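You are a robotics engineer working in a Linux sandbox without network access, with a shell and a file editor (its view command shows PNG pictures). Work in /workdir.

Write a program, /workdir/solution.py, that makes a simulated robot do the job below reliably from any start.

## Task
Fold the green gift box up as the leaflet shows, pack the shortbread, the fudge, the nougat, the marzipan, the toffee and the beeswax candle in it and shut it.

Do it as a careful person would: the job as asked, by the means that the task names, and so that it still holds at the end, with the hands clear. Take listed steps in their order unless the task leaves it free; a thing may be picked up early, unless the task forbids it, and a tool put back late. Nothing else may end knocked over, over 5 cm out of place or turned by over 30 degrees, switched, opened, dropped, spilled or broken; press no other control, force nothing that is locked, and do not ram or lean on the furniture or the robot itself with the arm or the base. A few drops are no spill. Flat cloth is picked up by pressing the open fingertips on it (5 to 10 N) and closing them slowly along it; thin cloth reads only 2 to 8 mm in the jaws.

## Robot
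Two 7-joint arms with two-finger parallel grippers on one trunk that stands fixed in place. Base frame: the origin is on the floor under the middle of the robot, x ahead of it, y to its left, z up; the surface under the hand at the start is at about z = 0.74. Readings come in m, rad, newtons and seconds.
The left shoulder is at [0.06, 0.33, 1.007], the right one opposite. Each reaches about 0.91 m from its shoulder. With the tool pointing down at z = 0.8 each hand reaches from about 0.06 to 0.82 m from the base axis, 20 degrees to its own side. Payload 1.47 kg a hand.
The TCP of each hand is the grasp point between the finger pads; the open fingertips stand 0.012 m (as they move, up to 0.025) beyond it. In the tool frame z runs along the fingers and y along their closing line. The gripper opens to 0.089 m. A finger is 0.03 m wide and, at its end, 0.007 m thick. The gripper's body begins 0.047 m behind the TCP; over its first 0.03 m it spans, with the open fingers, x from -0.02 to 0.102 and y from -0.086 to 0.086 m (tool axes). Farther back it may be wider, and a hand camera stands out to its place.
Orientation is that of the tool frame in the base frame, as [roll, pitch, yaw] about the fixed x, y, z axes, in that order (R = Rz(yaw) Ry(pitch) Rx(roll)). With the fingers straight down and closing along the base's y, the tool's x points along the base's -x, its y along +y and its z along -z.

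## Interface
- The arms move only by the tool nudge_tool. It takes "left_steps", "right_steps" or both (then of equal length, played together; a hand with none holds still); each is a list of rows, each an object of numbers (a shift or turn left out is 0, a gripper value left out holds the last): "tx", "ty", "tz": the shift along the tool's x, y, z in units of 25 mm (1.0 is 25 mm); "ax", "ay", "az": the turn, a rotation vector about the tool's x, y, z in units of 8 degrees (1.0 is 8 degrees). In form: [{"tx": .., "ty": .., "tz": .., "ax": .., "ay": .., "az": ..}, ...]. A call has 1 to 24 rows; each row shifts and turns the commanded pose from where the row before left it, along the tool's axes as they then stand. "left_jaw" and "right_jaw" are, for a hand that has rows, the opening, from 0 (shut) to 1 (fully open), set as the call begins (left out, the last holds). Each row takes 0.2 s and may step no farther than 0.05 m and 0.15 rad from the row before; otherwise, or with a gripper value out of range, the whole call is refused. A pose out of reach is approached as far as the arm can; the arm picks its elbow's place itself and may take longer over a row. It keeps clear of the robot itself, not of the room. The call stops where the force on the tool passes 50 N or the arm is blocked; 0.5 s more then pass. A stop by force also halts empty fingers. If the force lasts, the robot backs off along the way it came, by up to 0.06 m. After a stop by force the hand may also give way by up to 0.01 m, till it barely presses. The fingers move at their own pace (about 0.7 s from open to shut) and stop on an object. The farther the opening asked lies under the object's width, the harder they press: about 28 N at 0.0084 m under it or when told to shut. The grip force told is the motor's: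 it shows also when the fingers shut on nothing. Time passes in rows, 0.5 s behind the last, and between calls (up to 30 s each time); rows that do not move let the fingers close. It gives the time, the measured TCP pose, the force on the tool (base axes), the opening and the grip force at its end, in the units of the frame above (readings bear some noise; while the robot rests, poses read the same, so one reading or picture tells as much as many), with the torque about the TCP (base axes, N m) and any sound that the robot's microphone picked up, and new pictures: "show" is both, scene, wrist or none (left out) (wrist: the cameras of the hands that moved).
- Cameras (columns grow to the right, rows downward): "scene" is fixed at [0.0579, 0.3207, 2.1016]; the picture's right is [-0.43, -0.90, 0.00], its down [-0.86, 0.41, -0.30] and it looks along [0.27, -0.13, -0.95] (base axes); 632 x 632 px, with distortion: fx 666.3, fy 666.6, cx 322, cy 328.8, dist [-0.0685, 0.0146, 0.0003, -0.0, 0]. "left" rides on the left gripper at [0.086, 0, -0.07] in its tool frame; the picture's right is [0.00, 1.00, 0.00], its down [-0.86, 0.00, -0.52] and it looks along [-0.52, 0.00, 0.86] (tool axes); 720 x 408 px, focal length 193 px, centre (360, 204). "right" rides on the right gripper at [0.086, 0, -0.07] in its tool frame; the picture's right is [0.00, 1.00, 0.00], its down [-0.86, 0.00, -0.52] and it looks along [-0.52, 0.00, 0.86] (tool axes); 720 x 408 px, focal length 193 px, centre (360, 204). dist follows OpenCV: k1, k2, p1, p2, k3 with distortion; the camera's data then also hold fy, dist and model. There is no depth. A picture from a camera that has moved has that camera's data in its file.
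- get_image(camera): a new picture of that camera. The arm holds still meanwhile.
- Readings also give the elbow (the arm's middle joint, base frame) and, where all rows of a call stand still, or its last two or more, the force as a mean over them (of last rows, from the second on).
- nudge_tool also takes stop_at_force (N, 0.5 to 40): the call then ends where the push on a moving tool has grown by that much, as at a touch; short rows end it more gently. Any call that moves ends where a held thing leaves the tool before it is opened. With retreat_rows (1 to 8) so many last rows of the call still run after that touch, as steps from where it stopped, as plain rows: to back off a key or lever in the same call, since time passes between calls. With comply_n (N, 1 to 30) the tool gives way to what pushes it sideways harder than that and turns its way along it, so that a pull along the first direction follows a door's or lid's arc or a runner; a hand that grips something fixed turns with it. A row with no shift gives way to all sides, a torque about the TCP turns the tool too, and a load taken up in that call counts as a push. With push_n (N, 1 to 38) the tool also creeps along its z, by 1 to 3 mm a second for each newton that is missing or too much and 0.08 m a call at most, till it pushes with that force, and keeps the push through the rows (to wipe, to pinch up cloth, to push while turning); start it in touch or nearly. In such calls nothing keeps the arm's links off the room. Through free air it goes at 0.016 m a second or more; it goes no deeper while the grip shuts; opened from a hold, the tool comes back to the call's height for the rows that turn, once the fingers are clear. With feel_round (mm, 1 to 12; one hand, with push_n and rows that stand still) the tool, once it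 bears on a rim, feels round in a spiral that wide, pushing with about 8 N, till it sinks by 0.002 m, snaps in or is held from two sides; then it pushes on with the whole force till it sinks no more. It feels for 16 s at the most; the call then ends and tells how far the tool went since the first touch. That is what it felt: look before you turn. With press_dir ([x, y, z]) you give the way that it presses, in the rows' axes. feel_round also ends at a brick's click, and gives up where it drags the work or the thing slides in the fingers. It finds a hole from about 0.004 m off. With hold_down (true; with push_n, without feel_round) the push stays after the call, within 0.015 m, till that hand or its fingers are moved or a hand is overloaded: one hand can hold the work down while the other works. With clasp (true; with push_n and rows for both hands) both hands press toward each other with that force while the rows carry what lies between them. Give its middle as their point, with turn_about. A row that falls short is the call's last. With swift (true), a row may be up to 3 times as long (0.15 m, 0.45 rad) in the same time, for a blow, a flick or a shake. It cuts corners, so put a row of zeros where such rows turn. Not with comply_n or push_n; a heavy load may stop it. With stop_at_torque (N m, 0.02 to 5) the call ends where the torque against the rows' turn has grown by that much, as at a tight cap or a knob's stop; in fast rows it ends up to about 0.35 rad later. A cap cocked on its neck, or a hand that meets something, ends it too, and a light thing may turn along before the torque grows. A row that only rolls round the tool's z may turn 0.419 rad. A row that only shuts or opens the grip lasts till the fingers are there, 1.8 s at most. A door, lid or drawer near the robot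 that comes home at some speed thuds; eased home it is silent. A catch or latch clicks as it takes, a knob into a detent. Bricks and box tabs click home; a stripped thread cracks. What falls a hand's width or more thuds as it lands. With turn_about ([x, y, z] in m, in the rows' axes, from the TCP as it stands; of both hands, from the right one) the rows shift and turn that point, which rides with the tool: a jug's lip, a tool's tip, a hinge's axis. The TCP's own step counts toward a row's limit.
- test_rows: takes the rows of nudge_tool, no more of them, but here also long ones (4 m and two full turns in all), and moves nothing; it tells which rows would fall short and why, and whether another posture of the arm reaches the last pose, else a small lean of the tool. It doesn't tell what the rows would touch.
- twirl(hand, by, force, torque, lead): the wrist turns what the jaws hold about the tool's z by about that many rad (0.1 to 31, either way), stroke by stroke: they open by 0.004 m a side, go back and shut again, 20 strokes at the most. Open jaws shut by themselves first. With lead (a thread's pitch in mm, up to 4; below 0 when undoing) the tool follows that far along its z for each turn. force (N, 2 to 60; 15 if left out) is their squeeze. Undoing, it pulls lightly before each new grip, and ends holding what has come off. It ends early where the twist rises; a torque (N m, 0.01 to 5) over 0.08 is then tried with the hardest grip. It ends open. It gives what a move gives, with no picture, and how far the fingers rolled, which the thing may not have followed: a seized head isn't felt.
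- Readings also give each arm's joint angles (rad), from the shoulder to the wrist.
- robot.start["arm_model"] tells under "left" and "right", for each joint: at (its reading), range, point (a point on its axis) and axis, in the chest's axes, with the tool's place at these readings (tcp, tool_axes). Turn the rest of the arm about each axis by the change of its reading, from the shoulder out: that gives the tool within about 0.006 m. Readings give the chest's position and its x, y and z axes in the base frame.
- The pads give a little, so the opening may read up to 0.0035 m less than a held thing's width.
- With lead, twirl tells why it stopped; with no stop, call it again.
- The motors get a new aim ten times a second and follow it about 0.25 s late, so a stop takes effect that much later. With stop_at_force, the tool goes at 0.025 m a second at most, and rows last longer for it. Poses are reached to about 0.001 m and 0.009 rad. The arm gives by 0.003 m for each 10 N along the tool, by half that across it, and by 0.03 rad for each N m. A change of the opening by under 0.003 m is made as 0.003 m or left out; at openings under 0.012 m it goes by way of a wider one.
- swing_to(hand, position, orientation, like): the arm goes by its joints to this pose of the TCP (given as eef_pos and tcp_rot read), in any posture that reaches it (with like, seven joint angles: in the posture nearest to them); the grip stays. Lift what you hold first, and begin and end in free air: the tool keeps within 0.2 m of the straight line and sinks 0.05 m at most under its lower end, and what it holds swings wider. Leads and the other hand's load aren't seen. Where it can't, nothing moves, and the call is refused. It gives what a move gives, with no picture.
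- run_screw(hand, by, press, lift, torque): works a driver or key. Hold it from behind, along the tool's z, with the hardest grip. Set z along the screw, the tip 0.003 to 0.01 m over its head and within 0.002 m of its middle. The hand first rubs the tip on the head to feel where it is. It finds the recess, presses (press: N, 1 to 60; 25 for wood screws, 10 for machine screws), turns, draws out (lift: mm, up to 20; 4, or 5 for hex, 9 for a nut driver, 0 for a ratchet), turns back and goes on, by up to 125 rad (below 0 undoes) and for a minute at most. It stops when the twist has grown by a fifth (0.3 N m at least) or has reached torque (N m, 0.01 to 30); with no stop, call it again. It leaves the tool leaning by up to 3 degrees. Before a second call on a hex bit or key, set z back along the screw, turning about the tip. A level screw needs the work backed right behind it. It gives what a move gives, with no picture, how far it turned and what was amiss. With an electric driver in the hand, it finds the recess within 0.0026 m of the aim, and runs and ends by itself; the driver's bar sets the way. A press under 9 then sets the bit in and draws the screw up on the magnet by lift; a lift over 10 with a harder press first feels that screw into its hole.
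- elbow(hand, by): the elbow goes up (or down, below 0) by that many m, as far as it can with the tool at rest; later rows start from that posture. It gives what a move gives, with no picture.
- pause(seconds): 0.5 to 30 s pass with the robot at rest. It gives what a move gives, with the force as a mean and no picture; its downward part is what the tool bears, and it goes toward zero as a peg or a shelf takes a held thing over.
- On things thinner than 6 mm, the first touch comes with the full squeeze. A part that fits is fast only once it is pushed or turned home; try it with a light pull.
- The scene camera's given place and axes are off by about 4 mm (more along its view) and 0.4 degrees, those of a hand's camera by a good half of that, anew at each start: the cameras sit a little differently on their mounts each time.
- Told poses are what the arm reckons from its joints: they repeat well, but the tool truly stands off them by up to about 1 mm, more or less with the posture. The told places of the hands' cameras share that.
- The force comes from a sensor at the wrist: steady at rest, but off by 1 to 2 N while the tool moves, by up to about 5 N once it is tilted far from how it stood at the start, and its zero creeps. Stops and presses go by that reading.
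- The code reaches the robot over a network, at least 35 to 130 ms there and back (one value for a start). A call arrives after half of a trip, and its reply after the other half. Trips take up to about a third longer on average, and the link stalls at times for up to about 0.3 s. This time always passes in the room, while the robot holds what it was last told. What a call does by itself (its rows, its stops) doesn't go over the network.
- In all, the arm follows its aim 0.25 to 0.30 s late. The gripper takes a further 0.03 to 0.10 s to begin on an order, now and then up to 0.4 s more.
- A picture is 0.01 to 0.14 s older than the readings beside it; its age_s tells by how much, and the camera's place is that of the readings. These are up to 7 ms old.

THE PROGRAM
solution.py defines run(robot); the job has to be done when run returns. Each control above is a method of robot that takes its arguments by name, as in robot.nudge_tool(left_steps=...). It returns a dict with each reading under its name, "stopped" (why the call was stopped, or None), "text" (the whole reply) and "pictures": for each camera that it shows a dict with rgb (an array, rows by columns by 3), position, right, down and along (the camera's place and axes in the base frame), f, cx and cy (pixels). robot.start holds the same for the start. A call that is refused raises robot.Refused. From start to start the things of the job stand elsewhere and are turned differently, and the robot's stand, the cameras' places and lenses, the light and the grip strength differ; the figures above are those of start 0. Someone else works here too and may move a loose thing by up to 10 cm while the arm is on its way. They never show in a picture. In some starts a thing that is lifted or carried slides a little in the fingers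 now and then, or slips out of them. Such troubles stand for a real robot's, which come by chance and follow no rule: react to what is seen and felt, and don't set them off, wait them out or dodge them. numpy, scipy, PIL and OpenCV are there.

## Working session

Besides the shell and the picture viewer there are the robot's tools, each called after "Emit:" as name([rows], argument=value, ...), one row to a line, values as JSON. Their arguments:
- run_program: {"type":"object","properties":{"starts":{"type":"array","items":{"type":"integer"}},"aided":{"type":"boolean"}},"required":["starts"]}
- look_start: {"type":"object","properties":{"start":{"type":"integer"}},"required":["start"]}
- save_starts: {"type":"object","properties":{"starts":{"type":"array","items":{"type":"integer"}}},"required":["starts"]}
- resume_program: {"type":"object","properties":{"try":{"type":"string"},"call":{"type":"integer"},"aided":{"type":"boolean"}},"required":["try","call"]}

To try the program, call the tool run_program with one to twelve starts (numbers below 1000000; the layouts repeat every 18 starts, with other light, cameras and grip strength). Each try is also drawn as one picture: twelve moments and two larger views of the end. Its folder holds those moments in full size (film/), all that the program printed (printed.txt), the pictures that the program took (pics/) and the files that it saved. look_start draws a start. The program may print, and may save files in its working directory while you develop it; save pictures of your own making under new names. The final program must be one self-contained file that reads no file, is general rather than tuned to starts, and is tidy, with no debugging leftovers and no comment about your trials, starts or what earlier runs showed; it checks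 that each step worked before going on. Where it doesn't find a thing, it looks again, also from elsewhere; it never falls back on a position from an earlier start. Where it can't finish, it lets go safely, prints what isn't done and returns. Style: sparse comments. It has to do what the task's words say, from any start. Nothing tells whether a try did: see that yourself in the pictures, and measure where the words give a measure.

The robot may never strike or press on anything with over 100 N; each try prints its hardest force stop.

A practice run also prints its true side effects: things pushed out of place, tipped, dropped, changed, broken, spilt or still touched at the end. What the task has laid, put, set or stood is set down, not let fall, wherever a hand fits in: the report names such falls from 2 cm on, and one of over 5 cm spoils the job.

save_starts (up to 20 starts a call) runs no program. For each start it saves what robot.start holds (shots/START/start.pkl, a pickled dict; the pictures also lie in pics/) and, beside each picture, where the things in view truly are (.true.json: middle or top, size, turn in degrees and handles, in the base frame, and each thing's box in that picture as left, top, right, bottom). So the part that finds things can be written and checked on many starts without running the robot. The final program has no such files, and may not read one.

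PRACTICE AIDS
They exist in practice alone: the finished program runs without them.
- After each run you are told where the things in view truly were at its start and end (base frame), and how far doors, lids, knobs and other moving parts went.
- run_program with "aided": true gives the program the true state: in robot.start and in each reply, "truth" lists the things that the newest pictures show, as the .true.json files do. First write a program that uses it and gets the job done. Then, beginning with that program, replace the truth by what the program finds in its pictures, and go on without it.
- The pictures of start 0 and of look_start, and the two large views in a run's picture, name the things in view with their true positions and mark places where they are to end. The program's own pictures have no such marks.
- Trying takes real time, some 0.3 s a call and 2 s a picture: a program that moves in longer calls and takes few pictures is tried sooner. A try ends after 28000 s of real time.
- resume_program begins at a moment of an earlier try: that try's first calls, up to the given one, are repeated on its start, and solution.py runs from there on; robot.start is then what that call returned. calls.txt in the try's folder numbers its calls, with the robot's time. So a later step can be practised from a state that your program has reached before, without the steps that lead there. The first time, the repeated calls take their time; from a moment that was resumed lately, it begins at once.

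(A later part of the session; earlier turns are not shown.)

```bash
cd /workdir; cat src/b_eyes.py
```

```text
TABLE = 0.74
STAND = 0.27
CARD = 0.003
HALF_U, HALF_V = 0.0965, 0.0768
THINGS = {'shortbread': (0.058, 0.036, 0.02), 'fudge': (0.056, 0.03, 0.02), 'nougat': (0.058, 0.026, 0.02),
          'marzipan': (0.052, 0.028, 0.019), 'toffee': (0.043, 0.043, 0.019), 'beeswax candle': (0.038, 0.038, 0.021)}
# The least brightness, then rows of saturation, lowest hue and highest hue.
COLOURS = {'shortbread': (0.3, (0, -90, 270), (0.07, -90, 270), (0.12, 25, 90), (0.4, 36, 52)),
           'fudge': (0.15, (0.15, 5, 24), (1, 0, 9)),
           'nougat': (0.15, (0.15, 175, 230), (0.9, 175, 230)),
           'marzipan': (0.15, (0.12, -35, 4), (0.7, -12, 2)),
           'toffee': (0.05, (0.25, 18, 27.5), (0.7, 15, 26), (1, 8, 25)),
           'beeswax candle': (0.15, (0.4, 42, 70), (0.75, 35, 60), (1, 26, 52))}


def radial(out, deg):
    return az(out) * np.cos(D(deg)) + UP * np.sin(D(deg))


def beside(name, d, yaw):
    """How far points lie outside a thing's footprint; d is taken from its middle."""
    (length, width, _), q = THINGS[name], np.abs(d @ rot(UP, yaw))[..., :2]
    if length == width:
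        return np.linalg.norm(q, axis=-1) - width / 2
    return (q - (length / 2, width / 2)).max(-1)


def blank():
    """The flat blank's panels in the box's frame: name -> (parent, outline); the first edge is the crease."""
    band = lambda u, v0, v1, u1=None: [(-u, v0), (u, v0), (u1 or u, v1), (-(u1 or u), v1)]
    panels = {'base': (None, band(HALF_U, HALF_V, -HALF_V)),
              'front wall': ('base', band(HALF_U, -HALF_V, -0.1247)),
              'wall top': ('front wall', band(0.0935, -0.1247, -0.1316)),
              'inner wall': ('wall top', band(0.0935, -0.1316, -0.1785, 0.092)),
              'back wall': (None, band(HALF_U, HALF_V, 0.125)),
              'lid': ('back wall', band(0.0925, 0.125, 0.269)),
              'tuck': ('lid', band(0.088, 0.269, 0.31, 0.076))}
    for s, end in ((-1, 'near'), (1, 'far')):
        for name, parent, outline in (
                ('side', 'base', [(HALF_U, -0.0733), (HALF_U, 0.0733), (0.1455, 0.0733), (0.1455, -0.0733)]),
                ('front ear', end + ' side', [(0.0985, -0.0733), (0.1435, -0.0733), (0.1435, -0.1135), (0.1335, -0.1335), (0.0985, -0.1335)]),
                ('back ear', end + ' side', [(0.0985, 0.0733), (0.1435, 0.0733), (0.1435, 0.11), (0.1335, 0.13), (0.0985, 0.13)]),
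                ('wing', 'lid', [(0.0925, 0.131), (0.0925, 0.262), (0.1325, 0.248), (0.1325, 0.176), (0.1205, 0.156), (0.1055, 0.139)])):
            panels[f'{end} {name}'] = parent, [(s * u, v) for u, v in outline]
    return panels


class Box:
    """The box as hinged panels. Its state is x, y, yaw and the angle of each crease (degrees)."""

    def __init__(self):
        panels = blank()
        self.names = list(panels)
        self.parent = [self.names.index(p) if p else -1 for p, _ in panels.values()]
        self.faces = np.tile(V([0, 0, 1, -CARD], [0, 0, -1, 0]), (len(panels), 4, 1))
        self.crease, rim = [], []
        for k, (_, outline) in enumerate(panels.values()):
            C = np.c_[outline, np.full(len(outline), CARD / 2)]
            for e, (a, b) in enumerate(zip(C, np.roll(C, -1, 0))):
                out = unit(np.cross(b - a, UP))
                out *= np.sign(out @ (a - C.mean(0)))
                self.faces[k, e] = *out, -out @ a
                if e == 0:
                    self.crease.append((a, np.cross(UP, out)))
                n = round(np.linalg.norm(b - a) / 0.007)
                rim += [(k, e, a + (b - a) * (i + 0.5) / n + z * UP, out) for i in range(n) for z in (-CARD / 2, CARD / 2)]
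        self.panel, side, self.rim, self.out = (np.array(x) for x in zip(*rim))
        joined = (self.faces @ np.c_[self.rim + 0.001 * self.out, np.ones(len(side))].T < 1e-9).all(1).any(0)
        votes = np.zeros(self.faces.shape[:2])
        np.add.at(votes, (self.panel, side), joined - 0.5)
        self.green = votes >= 0
        self.state = np.zeros(3 + len(panels))

    def slot(self, name):
        return 3 + self.names.index(name)

    def __getitem__(self, name):
        return self.state[self.slot(name)]

    def __setitem__(self, name, angle):
        self.state[self.slot(name)] = angle

    def spread(self, angle):
        """How far the state may be off: by angle for the creases that have been folded."""
        return np.r_[0.02, 0.02, 5, angle * (self.state[3:] != 0)]

    def frames(self, state):
        F = {-1: (rot(UP, state[2]), V(state[0], state[1], TABLE))}
        for k, (point, axis) in enumerate(self.crease):
            (M, t), turn = F[self.parent[k]], rotvec(axis * D(state[3 + k]))
            F[k] = M @ turn, t + M @ (point - turn @ point)
        return tuple(np.array(x)[1:] for x in zip(*F.values()))

    def place(self, frames, panel, P):
        return np.einsum('nij,nj->ni', frames[0][panel], P) + frames[1][panel]

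    def outline(self):
        return self.place(self.frames(self.state), self.panel[1::2], self.rim[1::2])

    def cast(self, frames, view, pixel):
        """Whether these pixels show green card, and the depth at which they meet the box."""
        M, t = frames
        normals = self.faces[..., :3] @ M.transpose(0, 2, 1)
        above = np.einsum('kej,kj->ke', normals, view.position - t) + self.faces[..., 3]
        slope = np.float32(normals) @ np.float32(view.rays(pixel).T) + 1e-12
        far = np.float32(-above[..., None]) / slope
        entry = np.where(slope < 0, far, 0)
        depth = entry.max(1)
        depth[(depth <= 0) | (depth > np.where(slope > 0, far, 9).min(1))] = 9
        k, i = depth.argmin(0), np.arange(len(pixel))
        return self.green[k, entry[k, :, i].argmax(1)] & (depth[k, i] < 9), depth[k, i]

    def edges(self, state, view):
        """The rim points that should show as an edge from green to brown: panel, place, pixel, normal, depth."""
        frames = self.frames(state)
        pixel, depth = view.project(self.place(frames, self.panel, self.rim))
        along = view.project(self.place(frames, self.panel, self.rim + 0.001 * np.cross(self.out, UP)))[0] - pixel
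        normal = along[:, ::-1] * (1, -1) / (np.linalg.norm(along, axis=1)[:, None] + 1e-9)
        i = np.flatnonzero(view.sees(pixel, depth))
        (a, near), (b, far) = (self.cast(frames, view, pixel[i] + s * normal[i]) for s in (-0.1, 0.1))
        normal[i[b]] *= -1
        i = i[(a != b) & (np.abs(np.minimum(near, far) - depth[i]) < 0.003)]
        i = i[self.cast(frames, view, pixel[i] - 2.2 * normal[i])[0] & ~self.cast(frames, view, pixel[i] + 2 * normal[i])[0]]
        return self.panel[i], self.rim[i], pixel[i], normal[i], depth[i]


class View:
    """A hand camera's picture. Its tint is above 0 on green card and below 0 on wood and cut edges."""

    def __init__(self, hand, picture, mount, gain):
        self.hand, self.picture, self.f = hand, picture, picture['f']
        self.middle = V(picture['cx'], picture['cy']) - 0.5
        self.rgb = cv2.GaussianBlur(np.float32(picture['rgb'] * gain), (0, 0), 0.6)
        red, green = self.rgb[..., 0], self.rgb[..., 1]
        self.tint = (green - red) / (green + red + 20)
        hue, self.saturation, self.value = cv2.split(cv2.cvtColor(self.rgb / 255, cv2.COLOR_RGB2HSV))
        self.hue = (hue + 90) % 360 - 90
        brown = (np.abs(hue - 30) < 12) & (np.abs(self.saturation - 0.54) < 0.2) & (self.value > 0.15)
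        self.cast = np.median(np.append(hue[brown & (self.value > 0.35)], 30)) - 30
        self.wood = brown & (np.abs(hue - self.cast - 32.5) < 6)
        self.set_mount(mount)

    def likeness(self, name):
        """1 where a thing's colour shows, -1 on the table and the card, about 0 on all else."""
        dark, (s, low, high) = COLOURS[name][0], np.array(COLOURS[name][1:]).T
        hue = self.hue - self.cast * (self.hue > 15)
        own = (hue > np.interp(self.saturation, s, low, 360, 360)) & (hue < np.interp(self.saturation, s, high)) & (self.value > dark)
        ground = self.wood | ((np.abs(hue - 125) < 40) & (self.tint > 0.06))
        return np.float32(np.where(own, 1, np.where(ground, -1, -0.6 * (self.saturation * self.value > 0.2))))

    def set_mount(self, mount):
        axes = Rot.from_matrix(np.array([self.picture[k] for k in ('right', 'down', 'along')]).T).as_matrix()
        self.position, self.axes = self.picture['position'] + axes @ mount[:3], axes @ rotvec(mount[3:])

    def project(self, P):
        d = (P - self.position) @ self.axes
        return self.middle + self.f * d[..., :2] / np.maximum(d[..., 2:], 0.005), d[..., 2]

    def rays(self, pixel):
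        return np.c_[(pixel - self.middle) / self.f, np.ones(len(pixel))] @ self.axes.T

    def sees(self, pixel, depth):
        return (depth > 0.02) & (pixel > 3).all(-1) & (pixel < np.array(self.tint.shape[::-1]) - 4).all(-1)

    def sample(self, image, pixel):
        pixel = np.float32(np.clip(pixel, -9, 9999))
        return cv2.remap(image, pixel[..., 0], pixel[..., 1], cv2.INTER_LINEAR)

    def at(self, image, P):
        pixel, depth = self.project(P)
        return self.sample(image, np.where(depth[..., None] > 0.02, pixel, -9))

    def find_edges(self, pixel, normal, reach):
        """How far along each normal the nearest edge from green to brown lies, and whether the place is in plain view."""
        if not len(pixel):
            return np.zeros(0), np.zeros(0, bool)
        s = np.arange(-reach - 3, reach + 4)
        T = self.sample(self.tint, pixel[:, None] + s[:, None] * normal[:, None])
        a, b = T[:, 2:-3] - 0.04, T[:, 3:-2] - 0.04
        edge = (a > 0) & (b <= 0) & (T[:, :-5] > 0.11) & (np.minimum(np.minimum(T[:, 3:-2], T[:, 4:-1]), T[:, 5:]) < -0.045)
        where = np.where(edge, s[2:-3] + a / np.maximum(a - b, 1e-6), 99)
        plain = T[:, [reach, reach + 6]]
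        return where[np.arange(len(T)), np.abs(where).argmin(1)], ((plain > 0.1) | (plain < -0.06)).all(1)


class Eyes:
    def __init__(self, start):
        self.box, self.mount, self.gain = Box(), {}, {}
        for h in (L, R):
            # The gripper's white housing fills the bottom middle of its camera's picture.
            rgb = start['pictures'][h]['rgb']
            rows, columns = rgb.shape[:2]
            white = np.median(rgb[-rows // 11:, columns // 3:-columns // 3], (0, 1)) + 1
            self.mount[h], self.gain[h] = np.zeros(6), np.clip(white[1] / white * (1.01, 1, 0.98), 0.88, 1.12)

    def views(self, reply):
        return [View(h, p, self.mount[h], self.gain[h]) for h, p in reply['pictures'].items() if h in self.mount]

    def agreement(self, state, views):
        """For each panel, how many edge points are seen where the state has them, and how many are missed."""
        count = np.zeros((2, len(self.box.names)))
        for view in views:
            panel, _, pixel, normal, depth = self.box.edges(state, view)
            off, plain = view.find_edges(pixel, normal, 8)
            near = np.exp(-(off / (1.3 + 0.0012 * view.f / depth)) ** 4)
            count += [np.bincount(panel, w, count.shape[1]) for w in (near, plain * (1 - near))]
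        return count

    def score(self, state, views):
        return self.agreement(state, views).sum(1) @ (1, -1)

    def fits(self, state, views, odds=2):
        seen, missed = self.agreement(state, views).sum(1)
        return seen > odds * max(20, missed)

    def track(self, state, views, folded):
        """Fit a state to the views; the folded creases may stand at any angle that card can rest at."""
        state = self.fit(state, views, self.box.spread(4))
        for name in folded:
            trials = np.tile(state, (52, 1))
            trials[1:, self.box.slot(name)] = np.linspace(-45 if 'ear' in name else 0.1, 107, 51)
            best = max(trials, key=lambda s: self.score(s, views) - min(0.4 * np.abs(s - state).sum(), 8))
            if (best != state).any():
                state = self.fit(best, views, self.box.spread(3))
        return state

    def fit(self, start, views, spread, calibrate=False, reaches=(0.012, 0.009, 0.006, 0.004, 0.003, 0.002, 0.002)):
        """The state near start that best fits the edges seen; with calibrate, the camera mounts are fitted too."""
        box, n = self.box, len(start)
        x = np.r_[start, self.mount[L], self.mount[R]]
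        prior = np.r_[start, np.zeros(12)]
        sigma = np.r_[spread, np.tile([0.002] * 3 + [0.004] * 3, 2) * calibrate]
        free = np.flatnonzero(sigma)

        def mounted(x):
            for view in views * calibrate:
                view.set_mount(x[n:n + 6] if view.hand == L else x[n + 6:])
            return box.frames(x)

        def across(x):
            frames = mounted(x)
            return np.concatenate([(v.project(box.place(frames, e[0], e[1]))[0] * e[3]).sum(1) for v, e in zip(views, edges)])

        for reach in reaches:
            edges = [box.edges(x, view) for view in views]
            off = np.concatenate([v.find_edges(e[2], e[3], 20)[0] for v, e in zip(views, edges)])
            zoom = np.concatenate([v.f / e[4] for v, e in zip(views, edges)])
            weight = np.maximum(0, 1 - (off / (1.5 + reach * zoom)) ** 2) / (0.8 + 0.001 * zoom)
            now = across(x)
            J = np.array([across(x + 0.01 * sigma[i] * np.eye(len(x))[i]) - now for i in free]).T * 100 * weight[:, None]
            pull = (prior - x)[free] / sigma[free]
            x[free] += sigma[free] * np.linalg.solve(J.T @ J + np.eye(len(free)), J.T @ (weight * off) + pull)
            mounted(x)
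        self.mount = {L: x[n:n + 6], R: x[n + 6:]}
        return x[:n]

    def search(self, views, span, turn):
        """The box's likeliest place within span and turn of where it is thought to be."""
        box, state = self.box, self.box.state.copy()
        shape = box.place(box.frames(np.r_[0, 0, 0, state[3:]]), box.panel[1::8], (box.rim - 0.005 * box.out)[1::8])
        proof = [np.float32(v.tint > 0.1) - 2 * np.float32(v.tint < -0.05) for v in views]
        for step, swing in ((0.015, 5), (0.005, 1.5)):
            ticks = np.arange(-round(span / step), round(span / step) + 1) * step
            places = np.array([(state[0] + x, state[1] + y, 0) for x in ticks for y in ticks])
            yaws = state[2] + np.arange(-round(turn / swing), round(turn / swing) + 1) * swing
            scores = np.array([sum(v.at(p, places[:, None] + shape @ rot(UP, yaw).T) for v, p in zip(views, proof)).clip(-2, 1).sum(1) for yaw in yaws])
            i, k = np.unravel_index(scores.argmax(), scores.shape)
            state[:3], span, turn = (*places[k, :2], yaws[i]), 0.02, 6
        return state

    def back_line(self, views, things):
        """Points on the line where the free table ends behind the box."""
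        x0, y0 = self.box.state[:2]
        xs, ys = x0 + np.arange(0, 0.4, 0.004), y0 + np.arange(-0.56, 0.26, 0.004)
        P = np.stack(np.meshgrid(xs, ys, TABLE), -1)[:, :, 0]
        free = np.uint8(np.any([v.at(np.float32(v.wood), P) > 0.5 for v in views], 0))
        corners = np.int32((self.box.outline()[:, :2] - (xs[0], ys[0])) / 0.004)
        cv2.fillConvexPoly(free, cv2.convexHull(corners), 1)
        for thing in things.values():
            free[np.linalg.norm(P - thing.middle, axis=-1) < 0.042] = 1
        free[:, :10] = 1
        free = cv2.morphologyEx(cv2.morphologyEx(free, cv2.MORPH_CLOSE, np.ones((7, 3))), cv2.MORPH_OPEN, np.ones((17, 1)))
        labels = cv2.connectedComponents(free, connectivity=4)[1]
        ends = np.where(labels == labels[0, 0], xs, 0).max(1)
        return np.c_[ends, ys][::3]

    def find(self, name, views, near, span, foot=TABLE):
        """Where a thing stands within span of a place: how sure that is (up to 1), its middle and its yaw."""
        length, width, height = THINGS[name]
        cell = 0.001 if span < 0.06 else 0.003
        ticks = np.arange(-round((span + 0.042) / cell), round((span + 0.042) / cell) + 1) * cell
        P = np.stack(np.meshgrid(near[0] + ticks, near[1] + ticks, foot), -1)[:, :, 0]
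        # What has the thing's colour both at its foot and at its top is its footprint.
        proof = [np.minimum(v.at(e, P), v.at(e, P + height * UP)) for v in views for e in [v.likeness(name)]]
        seen = sum(v.sees(*v.project(P + height * UP)) for v in views)
        lettering = cv2.getStructuringElement(cv2.MORPH_ELLIPSE, (round(0.009 / cell),) * 2)
        proof = cv2.morphologyEx(np.float32(sum(proof) / np.maximum(seen, 1)), cv2.MORPH_CLOSE, lettering)
        n = round(0.042 / cell)
        grid, best = P[:2 * n + 1, :2 * n + 1] - P[n, n], (-1, None, None)
        for yaw in np.arange(0, 180, 2000 * cell) if length > width else [0]:
            out = beside(name, grid, yaw)
            inner = np.clip(0.5 - out / cell, 0, 1)
            ring = np.clip(0.5 - (out - 0.006) / cell, 0, 1) - inner
            _, score, _, (j, i) = cv2.minMaxLoc(cv2.matchTemplate(proof, np.float32(inner / inner.sum() - ring / ring.sum()) / 2, cv2.TM_CCORR))
            if score > best[0]:
                best = score, P[i + n, j + n], yaw
        return best if span < 0.06 else self.find(name, views, best[1], 0.008, foot)
```

```bash
cd /workdir; cat src/d_bench.py
```

```text
Way = namedtuple('Way', 'hand jaw keys detail cost')
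Sighting = namedtuple('Sighting', 'score middle yaw')


class Bench:
    """Keeps track of the box and the things, and brings the hands to their work."""

    def __init__(self, robot):
        self.robot, self.g, self.eyes = robot, Hands(robot), Eyes(robot.start)
        self.box, self.things, self.held, self.last_seen = self.eyes.box, {}, None, None

    @property
    def centre(self):
        return V(*self.box.state[:2], TABLE)

    @property
    def axes(self):
        return rot(UP, self.box.state[2])

    def P(self, p, M, point=TIP):
        """The TCP pose that puts a point of the tool at p; p and M are in the box's frame."""
        M = self.axes @ M
        return self.centre + self.axes @ np.asarray(p, float) - M @ point, M

    def local(self, p):
        return (p - self.centre) @ self.axes

    def at(self, h, point=TIP):
        p, M = self.g.pose(h)
        return self.local(p + M @ point)

    def force(self, h):
        return self.g.wrench(h)[:3] @ self.axes

    def pictures(self, hands=(L, R)):
        return [view for h in hands for view in self.eyes.views(self.robot.get_image(camera=h))]

    def above(self):
        """Note what stands on the table; returns a height that clears it."""
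        rim = self.box.outline()
        points = np.vstack([rim[rim[:, 2] > TABLE + 0.01][::2], self.centre] + [t.middle for t in self.things.values()])
        radii = np.where(np.arange(len(points))[::-1] < len(self.things), 0.028, 0.002)
        self.g.obstacles = points, points, radii
        return max(0.085, rim[:, 2].max() - TABLE + 0.025)

    def go(self, ways, floor=None, stay=None):
        """Choose the best of some ways to do a thing and take the hand to its first pose."""
        g, clear, best = self.g, self.above(), (-9, None, None, 0)
        hopes = [(g.glance(way.hand, way.keys, way.jaw)[0], way) for way in ways]
        for hope, way in sorted(((s - way.cost, way) for s, way in hopes if s > 0.1), key=lambda x: -x[0])[:25]:
            if hope < best[0] + 0.1:
                break
            score, moves, state = g.plan([(way.hand, way.keys[0], way.jaw)], floor or clear, stay=stay)
            if score > 0:
                score = min(score, g.rate(way.hand, way.keys, way.jaw, state)[0])
            if score > 0.1 and score - way.cost > best[0]:
                best = score - way.cost, way, moves, score
        if best[1] is None:
            raise Failed('there is no free way for a hand')
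        note(f'arrange {best[1].hand} score {best[3]:.2f} cost {best[1].cost:.2f} 0 moves {len(best[2])} {np.round(split(self.axes.T @ best[1].keys[0][1])[1])}')  # DEV
        return best[1] if g.travel(best[2]) else None

    def look_down(self, h, place, height, turn=0):
        """Take a hand to where its camera overlooks a place."""
        cams = [(90 if h == L else 270) + turn + t for t in (0, 30, -30, 60, -60)]
        shifts = [V(x, y, 0) for x in (0, 0.06, -0.06, -0.12) for y in (0, 0.08, -0.08)]
        self.go([Way(h, WMAX, [(V(*place[:2], TABLE + height) + 0.04 * az(cam) + d, ori(cam))], None, 0.04 * i + 3 * np.linalg.norm(d))
                 for i, cam in enumerate(cams) for d in shifts])

    def survey(self):
        """Find the blank, learn how the hand cameras sit, and map the table around it."""
        g, eyes, box = self.g, self.eyes, self.box
        first, waiting = eyes.views(self.robot.start), [L, R]
        g.move({h: [(np.maximum(p, V(-9, -9, 1.07)), M)] for h, (p, M) in g.cmd.items()})
        for h, y in ((L, 0.32), (R, -0.22), (L, 0.36), (R, -0.26)):
            if h in waiting and g.swing(h, (V(0.46, y, 1.07), ori(90 if h == L else 285))):
                waiting.remove(h)
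        if waiting:
            raise Failed('the arms cannot take up their posture')
        views = self.pictures()
        box.state[:3] = 0.47, 0.17, 0
        box.state = eyes.fit(eyes.search(views + first, 0.27, 60), views, box.spread(0))
        self.find_things(THINGS, views[1:])
        g.fence = eyes.back_line(views + first, self.things)
        # The leaflet behind the blank leans well back; what stands beside it may be nearly upright.
        g.slopes = np.interp(g.fence[:, 1] - (self.centre + self.axes @ V(0, 0.066, 0))[1], (-0.13, -0.11), (0.14, 0.5))
        for _ in range(3):
            views = []
            for turn, height in ((45, 0.2), (-35, 0.16)):
                self.look_down(L, self.centre + self.axes @ V(0, 0.13, 0), height, turn)
                self.look_down(R, self.centre + self.axes @ V(0, -0.09, 0), height, -turn)
                views += self.pictures()
                self.find_things(THINGS.keys() - self.things.keys(), views[-1:])
            box.state = eyes.fit(eyes.search(views[2:], 0.15, 30), views, box.spread(0), calibrate=True)
            self.last_seen = box.state.copy()
            self.seen('survey', views)  # DEV
            if all(eyes.fits(box.state, [view]) for view in views):
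                return
        raise Failed('the flat box is not found')

    def find_things(self, names, views):
        for name in names:
            sighting = Sighting(*self.eyes.find(name, views, self.centre - V(0, 0.24, 0), 0.33))
            note('thing', name, sighting)  # DEV
            if sighting.score > 0.6:
                self.things[name] = sighting

    def see(self, *folded):
        """Look where the box is and how its creases stand; those named may be at any angle. Tells whether it has moved."""
        eyes, box = self.eyes, self.box
        for turn in (0, 40, -40, 80):
            views = self.pictures()
            state = eyes.track(box.state, views, folded)
            if not eyes.fits(state, views, 3.5):
                guesses = eyes.search(views, 0.14, 35), self.last_seen, np.r_[state[:3], self.last_seen[3:]]
                state = max([state] + [eyes.track(guess, views, folded) for guess in guesses], key=lambda s: eyes.score(s, views) + 8 * (s is state))
            self.seen(folded, views, state)  # DEV
            if eyes.fits(state, views):
                moved = (np.abs(state - box.state)[:3] > (0.012, 0.012, 4)).any()
                inside = {name: (self.local(t.middle), t.yaw - box.state[2]) for name, t in self.things.items() if self.packed(name)}
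                box.state, self.last_seen = state, state.copy()
                self.things.update({name: Sighting(1, self.centre + self.axes @ p, yaw + state[2]) for name, (p, yaw) in inside.items()})
                if moved:
                    self.let_go()
                return moved
            self.let_go()
            for h, v in ((L, 0.13), (R, -0.1)):
                if h != self.g.carrying:
                    self.look_down(h, self.centre + V(0, v, 0), 0.24, turn)
        raise Failed('the box is not recognised')

    def stance(self, spot, M):
        pose = self.P(spot, M, lowest(M))
        return [raised(pose, 0.06), pose]

    def stances(self, spots):
        turns = ((0, 0), (0, -35), (0, 35), (60, -35), (-60, 35), (60, 0), (-60, 0), (90, -70), (-90, 70))
        return {h: [((*spot, CARD), ori(to + cam, lean, to + off)) for lean in (25, 33) for cam, off in turns for spot in spots[h]]
                for h, to in ((L, 90), (R, 270)) if h in spots}

    def pair(self, ways, stances):
        """The best pair of a way to work and a stance for the other hand, with the moves that lead there."""
        g, floor, rated, pairs = self.g, self.above(), {}, []
        for h in {OTHER[way.hand] for way in ways}:
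            options = [(s, 0.15 + 0.002 * i) for i, s in enumerate(stances[h])]
            if self.held and self.held[0] == h and any(self.held[1] == s[0] for s in stances[h]):
                options.append((self.held[1:], 0))
            rated[h] = [(s, cost) + g.glance(h, self.stance(*s)[1:], 0) for s, cost in options]
        for way in ways:
            score, body = g.glance(way.hand, way.keys, way.jaw)
            mine = [(min(score, steady, segment_gaps(body, other).min() / 0.025), cost, s)
                    for s, cost, steady, other in rated[OTHER[way.hand]] if min(score, steady) > 0.1]
            pairs += sorted(((hope - cost - way.cost, cost, way, s) for hope, cost, s in mine if hope > 0), key=lambda x: -x[0])[:5]
        best = -9, None
        for hope, cost, way, s in sorted(pairs, key=lambda x: -x[0])[:30]:
            if hope < best[0] + 0.1:
                break
            holder, stance = OTHER[way.hand], self.stance(*s)
            work = [(holder, stance, 0)] * (cost > 0) + [(way.hand, way.keys, way.jaw)]
            score, moves, state = g.plan([(h, poses[0], w) for h, poses, w in work], floor,
                                         self.held[0] if cost and self.held else None, None if cost else holder)
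            for h, poses, w in work:
                if score > 0:
                    more, state = g.rate(h, poses, w, state)
                    score = min(score, more)
            if score > 0.15 and score - cost - way.cost > best[0]:
                best = score - cost - way.cost, way, s, cost > 0, moves
                kept = score, cost  # DEV
        if best[1] is None:
            raise Failed('the arms cannot reach this fold')
        note(f'arrange {best[1].hand} score {kept[0]:.2f} cost {best[1].cost:.2f} {kept[1]:.2f} moves {len(best[4])} hold {best[2][0]} {np.round(split(best[2][1])[1])} {np.round(np.degrees(split(best[2][1])[0]))}')  # DEV
        return best[1:]

    def arrange(self, ways, stances, force=33):
        """Take one hand to its work and hold the box down with the other."""
        for _ in range(4):
            way, stance, anew, moves = self.pair(ways(), stances)
            if anew:
                self.let_go()
            self.g.travel(moves)
            if not self.see():
                self.hold(OTHER[way.hand], *stance, force)
                return way
        raise Failed('the box does not stay in place')

    def hold(self, h, spot, M, force):
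        g, pose = self.g, self.stance(spot, M)[1]
        if not self.held:
            g.move({h: [raised(pose, 0.04), raised(pose, 0.006)]})
            g.tare(h)
            g.move({h: [pose, g.loaded(h, pose, force * UP, lowest(M))]}, step=0.005)
        self.held = h, spot, M
        for _ in range(3):
            self.rep(h, 'hold', lowest(M))  # DEV
            lack = force - g.wrench(h)[2]
            if abs(lack) < 4:
                return
            g.move({h: [g.loaded(h, g.cmd[h], lack * UP, lowest(M))]}, step=0.005)
        raise Stopped('the box cannot be held down')

    def let_go(self):
        if self.held:
            h, self.held = self.held[0], None
            pose = self.g.pose(h)
            self.g.move({h: [pose, raised(pose, 0.004), raised(pose, 0.06)]})

    def holds(self, h):
        return self.g.last[h + '_finger_force'] > 5 and self.g.width(h) > 0.012

    def back_off(self):
        """Set down what is carried, open the fingers and lift both hands off the work."""
        g, h = self.g, self.g.carrying
        if h and self.holds(h):
            g.move({h: [g.shifted(h, (0.007 - self.at(h)[2]) * UP)]}, step=0.01, stop_at_force=5)
        g.carrying = self.held = None
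        for h in (R, L):
            pose, w = g.pose(h), g.width(h)
            g.move({h: [pose] * 3 + [raised(pose, np.clip(0.13 - self.at(h)[2], 0.03, 0.1))]}, step=0.015, jaw={h: min(WMAX, w + 0.015 * (w > 0.002))})

    def berth(self, wish):
        """The place (x, y, yaw) nearest to wish that the box can be slid to with room to work around it."""
        start, rim = self.box.state[:3], self.local(self.box.outline()[::2])

        def gaps(place):
            P = rim @ rot(UP, place[2]).T + V(*place[:2], TABLE)
            things = [beside(name, P - t.middle, t.yaw).min() for name, t in self.things.items() if not self.packed(name)]
            return V(min(things, default=1), (self.g.back(P[:, 1]) - P[:, 0]).min())

        def cost(place):
            lack = np.maximum(0, (0.024, 0.05) - gaps(place)) / 0.012
            return (((place - wish) / (0.1, 0.1, 15)) ** 2).sum() + lack @ lack + np.abs(place - start) @ (4, 4, 0.02)

        depth, least = max(0.262, self.g.back(start[1]) - start[0]), np.minimum(gaps(start) - 0.001, 0.006)
        places = [start + (x, y, yaw) for x in np.linspace(-0.08, 0.08, 17) for y in np.linspace(-0.135, 0.06, 14) for yaw in range(-24, 25, 4)]
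        for place in sorted((p for p in places if self.g.back(start[1]) - p[0] <= depth + 1e-6), key=cost):
            if all((gaps(start + t * (place - start)) >= least).all() for t in (0.2, 0.4, 0.6, 0.8, 1)):
                return place

    def packed(self, name):
        return name in self.things and (np.abs(self.local(self.things[name].middle)[:2]) < (0.08, 0.055)).all()

    def slide(self, p, along, wish):
        """Pinch an upright wall at p and slide the box over the table to a better place."""
        g, start = self.g, self.box.state[:3].copy()
        for _ in range(4):
            self.let_go()
            start = self.box.state[:3].copy()
            shift = self.berth(wish) - start
            note('berth', start, shift)  # DEV
            if (np.abs(shift) < (0.008, 0.02, 5)).all():
                return

            def poses(M, part):
                turns = [(t * V(*shift[:2], 0), rot(UP, t * shift[2])) for t in np.linspace(0, part, 5)]
                return [self.P(d @ self.axes + turn @ p, turn @ M) for d, turn in turns]

            turns = [(ori(cam, lean, to), lean / 100) for cam in (along, along + 180) for lean, to in ((0, 0), (12, along), (12, along + 180))]
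            way = self.go([Way(h, 0.04, [raised(poses(M, part)[0], 0.045)] + poses(M, part), (M, part), cost + 0.8 * (1 - part) + 0.1 * (h == L))
                           for h in (L, R) for M, cost in turns for part in (1, 0.5)])
            if not self.see():
                h, path = way.hand, poses(*way.detail)
                g.move({h: [raised(path[0], 0.035), path[0]]}, step=0.02)
                g.grip(h, 0)
                self.rep(h, 'pinch')  # DEV
                g.move({h: path[1:]}, step=0.012)
                g.grip(h, 0.04)
                g.move({h: [raised(path[-1], 0.06)]})
                self.box.state[:3] += way.detail[1] * shift
                if not self.see():
                    return
```

```bash
cd /workdir; cat src/e_job.py | head -330
```

```text
# A point of the crease, the azimuth in which the flap lies from it, its length, and how far it is folded over.
# The tuck is creased only lightly: its spring is what keeps the lid shut.
FLAPS = {'near side': (V(-HALF_U, -0.005, 0), 180, 0.049, 169), 'far side': (V(HALF_U, 0.005, 0), 0, 0.049, 169),
         'near wing': (V(-0.0925, 0.205, 0), 180, 0.04, 169), 'far wing': (V(0.0925, 0.205, 0), 0, 0.04, 169),
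         'inner wall': (V(0, -0.128, 0), 270, 0.05, 140), 'tuck': (V(0, 0.269, 0), 90, 0.041, 100)}
SLOTS = {'shortbread': (-0.052, 0.03), 'fudge': (0.002, 0.033), 'nougat': (0.052, 0.03),
         'marzipan': (0.002, -0.03), 'toffee': (-0.052, -0.031), 'beeswax candle': (0.054, -0.031)}
FRONT, BACK = V(0, -HALF_V, CARD / 2), V(0, HALF_V, CARD / 2)


def flap_turn(out, cam, skew, tilt):
    return rot(az(out), skew) @ ori(cam, tilt, out)


def pad(M, out, w):
    """The lower corner of the pad that lies towards azimuth out."""
    return V(lowest(M)[0], np.sign(M[:, 1] @ az(out)) * w / 2, tip_ext(w))


class Job(Bench):
    doing, creases = 'finding the box', ()

    def expect(self, angles):
        for name, angle in angles.items():
            for full in self.box.names:
                if full.endswith(name):
                    self.box[full] = angle

    def until(self, what, step, *args):
        """Repeat a step till it reports that it has worked."""
        note('STEP', what, args[:1])  # DEV
        self.doing = what
        for _ in range(5):
            try:
                if step(*args):
                    return
            except Stopped:
                self.back_off()
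                self.see(*self.creases)
            note('RETRY')  # DEV
        raise Failed('five tries did not work')

    def check(self, angles):
        """Look at the creases in work, which should now stand at about these angles."""
        self.expect(angles)
        self.see(*self.creases)

    def lift_edge(self, h, hinge, out, length, M, rest, force=15, w=0.055):
        """Bear on a flap's cut edge with one pad and take it up along its arc. Returns where its crease was felt."""
        g, o, tip = self.g, az(out), pad(M, out, w)
        inward = lambda a: (M.T @ -radial(out, a)).tolist()

        def arc(goal, rows):
            d = self.at(h, touch) - hinge
            now = np.degrees(np.arctan2(d[2], o @ d))
            load = lambda a: self.axes @ (radial(out, a) * force - radial(out, a + 90) * 4 * np.clip((a - rest) / 15, 0, 1))
            path = [g.loaded(h, self.P(hinge + length * radial(out, a), M, touch), load(a), touch)[0] for a in np.linspace(now, goal, rows + 1)]
            g.move({h: [g.shifted(h, x - path[0]) for x in path[1:]]}, push_n=force, press_dir=inward((now + goal) / 2 - 5))
            self.rep(h, f'a{goal}', touch)  # DEV

        for _ in range(3):
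            touch = tip - V(0, 0, length * np.sin(D(rest)))
            p = hinge + o * (length * np.cos(D(rest)) + 0.004) - 0.0006 * UP
            g.move({h: [self.P(hinge + o * (length + 0.004) + 0.005 * UP, M, tip)]})
            g.tare(h)
            g.move({h: [self.P(p, M, tip), self.P(p - 0.007 * o, M, tip)]}, step=0.003)
            self.rep(h, 'in', touch)  # DEV
            g.move({h: [g.shifted(h, 0.0003 * k * UP) for k in range(1, 4)]}, push_n=force + 1, press_dir=inward(rest))
            self.rep(h, 'in', touch)  # DEV
            if self.force(h) @ o > 0.4 * force:
                hinge = hinge + o * np.clip(o @ (self.at(h, touch) - hinge) - length + 0.002, -0.003, 0.003) * (rest == 0)
                arc(42, 5)
            bears = self.force(h) @ radial(out, 42) > 0.4 * force and self.at(h, touch)[2] > 0.015
            if bears:
                arc(72, 3)
            p, high = self.at(h, tip), length + 0.012
            g.move({h: [self.P(x, M, tip) for x in (p, V(*p[:2], high) + 0.01 * o, hinge + o * (length + 0.004) + high * UP)]}, step=0.015)
            if bears:
                break
            rest = max(rest, 3)
        return hinge

    def over(self, hinge, out, length, cam, skew, a):
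        """The back of the shut fingers against a flap that stands at angle a."""
        M = flap_turn(out, cam, skew, np.interp(a, (40, 120), (3, 25)))
        back = V(lowest(M)[0], -np.sign(M[:, 1] @ az(out)) * 0.007, TIP[2])
        return self.P(hinge + CARD / 2 * (UP + radial(out, a - 90)) + 0.675 * length * radial(out, a), M, back)

    def squash(self, hinge, out, length, cam, skew):
        M = flap_turn(out, cam, skew, 14)
        return [self.P(hinge + CARD / 2 * UP + r * length * radial(out, a) + n * radial(out, a - 90), M, lowest(M))
                for a, r, n in ((135, 0.65, 0.003), (150, 0.78, 0.0015), (160, 0.82, 0.0015), (169, 0.82, 0.0015))]

    def flap(self, name, spots, least):
        """Fold a flap up and well over, as it springs back."""
        g, (hinge, out, length, most) = self.g, FLAPS[name]
        far, self.creases = 135 if most > 150 else most, [name] + [name[:-4] + ear for ear in ('front ear', 'back ear') if 'side' in name]

        def ways():
            found = []
            for skew, h, cam in product((0, 12, -12, 24, -24), [OTHER[h] for h in spots], (out + 90, out - 90)):
                M, how = flap_turn(out, cam, skew, 5), (hinge, out, length, cam, skew)
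                edge = hinge + az(out) * (length + 0.004)
                keys = [self.P(p, M, pad(M, out, 0.055)) for p in (edge + 0.06 * UP, edge, hinge + length * radial(out, 85))]
                keys += [self.over(*how, a) for a in (90, far)] + self.squash(*how)[-1:] * (most > 150)
                found.append(Way(h, 0.055, keys, (cam, skew), abs(skew) / 60 + 0.02 * ((az(cam)[1] > 0.5) == (h == R))))
            return found

        way = self.arrange(ways, self.stances(spots))
        h, (cam, skew) = way.hand, way.detail
        if self.box[name] < 25:
            hinge = self.lift_edge(h, hinge, out, length, flap_turn(out, cam, skew, 5), max(0, self.box[name] - 3))
        M, p, how = flap_turn(out, cam, skew, 3), hinge + az(out) * (length + 0.008), (hinge, out, length, cam, skew)
        g.move({h: [self.P(p + (length + 0.011) * UP, M)] * 2 + [self.P(p + 0.01 * UP, M, V(lowest(M)[0], 0, TIP[2]))]}, jaw={h: 0}, step=0.02)
        g.move({h: [self.over(*how, a) for a in np.linspace(27, far, 8)]}, step=0.012)
        self.rep(h, 'over')  # DEV
        if most > 150:
            g.move({h: self.squash(*how)}, step=0.005)
            self.rep(h, 'squash', snap=True)  # DEV
        g.wait(2 if most > 150 else 0.5)
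        back = [self.over(*how, a) for a in np.linspace(far - 20, 62, 5)]
        g.move({h: back + [raised(back[-1], 0.045)] * 2}, step=0.015)
        self.check({name: 66, 'wall top': 6} if name == 'inner wall' else dict(zip(self.creases, (0.53 * most, -37, -37))))
        return self.box[name] > least

    def ear_pose(self, su, sv, M, a):
        e = V(-su * np.sin(D(a)), sv * np.cos(D(a)), 0)
        n = V(-su * np.cos(D(a)), -sv * np.sin(D(a)), 0)
        stand = CARD / 2 + 0.015 * abs(M[:, 0] @ n) + 0.007 * abs(M[:, 1] @ n) + max(0, -0.022 * M[:, 2] @ n)
        slant = np.interp(a, (-58, -35), (0.004, 0))
        z = np.interp(a, (40, 100), (0.007, 0.019)) + (M @ (TIP - lowest(M)))[2]
        return self.P(V(su * HALF_U, sv * 0.0733, z) + 0.04 * e - (stand + slant) * n, M)

    def ear(self, su, sv):
        """Sweep an ear round; low down, so that the side does not give way instead."""
        end, out = 'far' if su > 0 else 'near', 90 - 90 * su
        name = f"{end} {'back' if sv > 0 else 'front'} ear"
        self.creases = end + ' side', name

        def ways():
            found = []
            for (h, own), to in product(((L, 90), (R, 270)), [out + su * sv * t for t in (0, 35, 70, -30)]):
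                for cam, lean in [(own + t, 10) for t in (0, 45, -45, 90, -90)] + [(to + t, 20) for t in (180, 0, 150, 210)]:
                    M = ori(cam, lean, to)
                    keys = [self.ear_pose(su, sv, M, a) for a in (-58, -20, 20, 60, 110, 163)]
                    cost = lean / 200 + 0.05 * (1 - az(cam) @ az(own)) + 0.1 * (1 - az(to) @ az(out + su * sv * 15))
                    found.append(Way(h, 0, [raised(keys[0], 0.06)] + keys + [raised(keys[3], 0.065)], M, cost))
            return found

        way = self.arrange(ways, self.stances({L: [(0, 0.05), (0.045, 0.02), (0.04, 0.15)], R: [(0, -0.05), (-0.035, -0.02), (0, -0.1)]}))
        g, h, at = self.g, way.hand, lambda a: self.ear_pose(su, sv, way.detail, a)
        note('ear', su, sv, np.round(split(way.detail)[1]), np.round(np.degrees(split(way.detail)[0])))  # DEV
        g.move({h: [at(-58)]}, step=0.025)
        g.move({h: [at(a) for a in np.linspace(-38, 163, 11)] + [at(163)]}, step=0.018)
        self.rep(h, 'ear')  # DEV
        g.move({h: [at(a) for a in (140, 115, 90, 72)] + [raised(at(72), 0.06)] * 2}, step=0.02)
        self.check({name: 82, end + ' side': self.box[end + ' side'] - 5})
        return self.box[name] > 68

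    def front_wall(self):
        """Take the front wall by its creased inner wall and stand it up."""
        g, box, self.creases = self.g, self.box, ('front wall', 'inner wall')
        first = min(box['front wall'], 60)
        slope = np.clip(first + box['wall top'] + box['inner wall'], 75, 100)

        def grasp(cam, skew, a, r=0.025):
            b = np.interp(a, (first, 91), (slope, 90))
            return self.P(FRONT + 0.0515 * radial(270, a) + r * radial(270, b), flap_turn(270, cam, skew, 90 - b))

        def ways():
            return [Way(R, 0.045, [grasp(cam, skew, first, 0.07), grasp(cam, skew, first), grasp(cam, skew, 91)], (cam, skew), abs(skew) / 60)
                    for skew in (0, -10, -20, 10) for cam in (0, 180)]

        cam, skew = self.arrange(ways, self.stances({L: [(0, 0.05)]})).detail
        g.move({R: [grasp(cam, skew, first)]}, step=0.02)
        g.grip(R, 0)
        self.rep(R, f'pinch {g.width(R)}')  # DEV
        g.move({R: [grasp(cam, skew, a) for a in np.linspace(first, 91, 8)[1:]]}, step=0.008)
        self.rep(R, 'raised')  # DEV
        g.wait(2)
        M = flap_turn(270, cam, skew, 0)
        g.move({R: [g.cmd[R], self.P(V(0, -0.095, 0.08), M), self.P(V(0, -0.105, 0.115), M)]}, jaw={R: 0.05}, step=0.012)
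        self.check({'front wall': 46, 'wall top': 6, 'inner wall': 30})
        return box['front wall'] > 30

    def roll(self):
        """One finger rolls the inner wall over the front ears and down; the other keeps the front wall upright."""
        g, box, w, self.creases = self.g, self.box, 0.042, ('front wall', 'inner wall')

        def path(cam, skew):
            turns = [(V(0, v, z), flap_turn(270, cam, skew, tilt)) for v, z, tilt in (
                (-0.145, 0.115, 20), (-0.14, 0.068, 30), (-0.118, 0.067, 35), (-0.092, 0.073, 38), (-0.065, 0.071, 40),
                (-0.0495, 0.062, 38), (-0.046, 0.052, 22), (-0.0473, 0.038, 8), (-0.053, 0.0305, 0))]
            return [self.P(p, M, pad(M, 90, w) * (0, 1, 1)) for p, M in turns]

        def ways():
            return [Way(R, w, path(cam, skew), (cam, skew), abs(skew) / 60) for skew in (0, -10, -20, 10) for cam in (0, 180)]

        cam, skew = self.arrange(ways, self.stances({L: [(0, 0.05)]})).detail
        M = flap_turn(270, cam, skew, 0)
        g.move({R: path(cam, skew)[:2]})
        for part in (slice(2, 6), slice(6, 9)):  # DEV
            g.move({R: path(cam, skew)[part]}, step=0.008)  # DEV
            self.rep(R, 'roll', pad(M, 90, w) * (0, 1, 1), snap=True)  # DEV
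        #FINAL g.move({R: path(cam, skew)[2:]}, step=0.008)
        for v, z, jaw in ((-0.069, 0.026, 0.03), (-0.0705, 0.022, 0.021), (-0.0725, 0.02, 0.013), (-0.0734, 0.02, 0)):
            self.straddle(V(0, v, z), M, jaw)
        locked = g.width(R) < 0.022 and self.latch(M, ori(cam, 12, 180))
        g.grip(R, 0.04)
        g.move({R: [g.shifted(R, 0.085 * UP)] * 2})
        self.check(dict(zip(('front wall', 'wall top', 'inner wall', 'front ear', 'side'), (90, 86, 94, 90, 89) if locked else (51, 20, 60, 82, 85))))
        return box['front wall'] > 80 and box['wall top'] + box['inner wall'] > 150

    def straddle(self, p, M, jaw):
        self.g.move({R: [self.P(p, M, V(0, 0, tip_ext(jaw)))] * 3}, jaw={R: jaw}, step=0.01)
        self.rep(R, f"w {jaw} {self.g.width(R)} {self.g.last['right_finger_force']}", snap=jaw == 0)  # DEV
        return self.g.last['text'].count('click')

    def latch(self, upright, M):
        """The right hand squeezes the double wall at its foot again and again while the left bears on its top, till the tabs click."""
        g = self.g
        self.straddle(V(0, -0.069, 0.022), upright, 0.02)
        for v, jaw in ((-0.069, 0.02), (-0.0725, 0), (-0.0725, 0.0125)):
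            self.straddle(V(-0.05, v, 0.011), M, jaw)
        self.let_go()
        self.expect({'front wall': 90, 'wall top': 55, 'inner wall': 121, 'front ear': 90, 'side': 88})
        views = self.pictures()
        state = self.eyes.track(self.box.state, views, ())
        self.seen((), views, state)  # DEV
        self.box.state = state
        poses = [self.P(V(0.08, -0.0715, 0.05), N, lowest(N))
                 for N in (ori(to + cam, lean, to) for to, lean, cam in product((10, 30, 55, 80), (25, 33), (0, 60, -60, 90, -90)))]
        pose = self.go([Way(L, 0, [raised(p, 0.03), p], p, 0.01 * i) for i, p in enumerate(poses)], 0.075, R).detail
        g.move({L: [raised(pose, 0.008)]})
        g.tare(L)
        clicks = 0
        for down, inward in ((0.003, 0.001), (0.008, 0.003), (0.012, 0.005), (0.015, 0.006), (0.018, 0.007), (0.021, 0.008)):
            g.move({L: [(pose[0] + self.axes @ V(0, inward, -down), pose[1])]}, step=0.003)
            self.rep(L, f'press {down}', lowest(pose[1]))  # DEV
            clicks += g.last['text'].count('click')
            if g.wrench(L)[2] > 31:
                break
        for _ in range(6):
            done = clicks > 1
            clicks += self.straddle(V(-0.05, -0.0715, 0.011), M, 0.016) + self.straddle(V(-0.05, -0.073, 0.011), M, 0)
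            self.rep(L, 'L', lowest(pose[1]))  # DEV
            if done:
                break
        self.straddle(V(-0.05, -0.0725, 0.011), M, 0.016)
        borne = g.wrench(L)[2] > 15
        g.move({L: [pose, raised(pose, 0.05)]})
        return clicks > 0 or borne

    def back_wall(self):
        """Crease the back wall by tipping the tray up over it; the tray stays tipped and the lid flat."""
        g, corner, self.creases = self.g, V(-0.015, 0, TIP[2]), ('base', 'back wall')
        at = lambda M, a, gap=0: self.P(BACK + (0.1551 + gap) * radial(270, a) + 0.033 * radial(270, a + 90), M, corner)

        def ways():
            turns = [(ori(270, lean, 270), cost) for lean, cost in ((20, 0), (12, 0.2), (28, 0.2))]
            return [Way(R, 0, [raised(at(M, 0, 0.008), 0.05)] + [at(M, a) for a in (0, 30, 60, 93)], M, cost) for M, cost in turns]

        stances = [((0, 0.112, CARD), ori(90 + cam, 33, 90 + off)) for cam, off in ((0, 0), (0, 20), (0, -20), (30, 0), (-30, 0))]
        M = self.arrange(ways, {L: stances}).detail
        g.move({R: [at(M, 0, 0.008), at(M, 0, 0.002)]}, step=0.02)
        g.tare(R)
        g.move({R: [at(M, 0, -0.003)]}, step=0.003)
        for a0, a1 in ((0, 15), (15, 40), (40, 65), (65, 93)):
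            g.move({R: [g.shifted(R, at(M, a)[0] - at(M, a0)[0]) for a in np.linspace(a0, a1, 6)[1:]]},
                   push_n=8, press_dir=(M.T @ -radial(270, (a0 + a1) / 2)).tolist())
            self.rep(R, f'tip {a1}', corner, snap=a1 == 93)  # DEV
        g.wait(2)
        g.move({R: [at(M, a, -0.001) for a in (80, 65, 50)] + [at(M, 45, 0.02)] + [raised(at(M, 45, 0.02), 0.04)] * 2}, step=0.02)
        self.check({'base': 38, 'back wall': 0})
        return self.box['base'] > 20

    def tray_down(self):
        """Press the tray back on to the table by its double wall, which seats that wall too."""
        g, self.creases = self.g, ('base', 'back wall')
        self.withdraw(L)
        at = lambda M, a, gap=0: self.P(BACK + 0.1503 * radial(270, a) + (0.0494 + gap) * radial(270, a + 90), M)
        turns = [(ori(cam, lean, 270), lean / 30 + abs(cam - 270) / 900) for lean in (0, 8, 16) for cam in (270, 225, 315)]
        tipped = self.box['base']
        M = self.go([Way(R, 0, [at(M, tipped, 0.03), at(M, 0)], M, cost) for M, cost in turns]).detail
        g.move({R: [at(M, a) for a in np.linspace(tipped, 2, 5)]}, step=0.012)
        g.move({R: [at(M, 0), g.loaded(R, at(M, 0, -0.001), 36 * UP, TIP)]}, step=0.004)
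        self.rep(R, 'ridge', snap=True)  # DEV
        g.move({R: [at(M, 0)] + [at(M, 0, 0.06)] * 2})
        self.check({'base': 0, 'back wall': 39, 'wall top': 87, 'inner wall': 93})
        return self.box['base'] < 8

    def grasps(self, name):
        """Ways to take a thing from where it stands to its slot."""
        g, (length, width, _), thing = self.g, THINGS[name], self.things[name]
        slot, rim, ways = self.centre + self.axes @ V(*SLOTS[name], CARD), self.box.outline(), []
        walls = rim[(rim[:, 2] > TABLE + 0.01) & (rim[:, 2] < TABLE + 0.06), :2]

        def free(middle, cam, w):
            """The room left beside the fingers."""
            F = np.array([middle + x * az(cam) + s * (w / 2 + y) * az(cam + 90) for x, y, s in product((-0.015, 0, 0.015), (0, 0.008), (-1, 1))])
            gaps = [beside(other, F - t.middle, t.yaw).min() for other, t in self.things.items() if other != name]
            bulk = np.array([middle + 0.092 * az(cam)] + [middle + s * 0.055 * az(cam + 90) for s in (-1, 1)])
            behind = np.linalg.norm(bulk[:, None, :2] - g.fence, axis=-1).min(1) * np.sign(g.back(bulk[:, 1]) - bulk[:, 0]) - 0.022
            return min(gaps + [np.linalg.norm(F[:, None, :2] - walls, axis=-1).min() - 0.005]), behind.min()

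        for turn in range(0, 360, 90 if length > width else 30):
            size, cam = length if turn % 180 == 90 else width, thing.yaw + turn
            gap, behind = free(thing.middle, cam, size)
            for end in self.box.state[2] + V(270, 90) + 90 * (size > width):
                cost = 0.1 * (size > width) + max(0, 0.01 - gap) * 60 + max(0, 0.006 - free(slot, end, size)[0]) * 60 + max(0, 0.01 - behind) * 12
                for h in (R, L):
                    home = np.degrees(np.arctan2(*(g.arm[h].pt[1] - thing.middle)[1::-1]))
                    for lean, to in ((0, 0), (12, cam), (12, cam + 180), (10, home), (10, home + 180), (20, cam + 180)):
                        M = ori(cam, lean, to)
                        N, up = rot(UP, end - cam) @ M, (0.007 + 0.0002 * lean) * UP
                        pick, place = ((p + up - T @ V(0, 0, tip_ext(size)), T) for p, T in ((thing.middle, M), (slot, N)))
                        own = az(270 if h == R else 90)
                        extra = lean / 100 + abs(M[2, 1]) + 0.25 * (h == L) + 0.04 * (2 - own @ (az(cam) + az(end)))
                        keys = [raised(pick, 0.065), pick, raised(pick, 0.065)]
                        ways.append(Way(h, size + np.clip(gap, 0.007, 0.018), keys, (size, place), cost + extra))
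        rated = []
        for way in sorted(ways, key=lambda w: w.cost):
            if len(rated) > 12 and way.cost > rated[0].cost + 0.9:
                break
            score = g.glance(way.hand, [raised(way.detail[1], 0.062), way.detail[1]], way.jaw)[0]
            if score > 0.15:
                rated.append(way._replace(cost=way.cost + 1 - score))
        return rated
```

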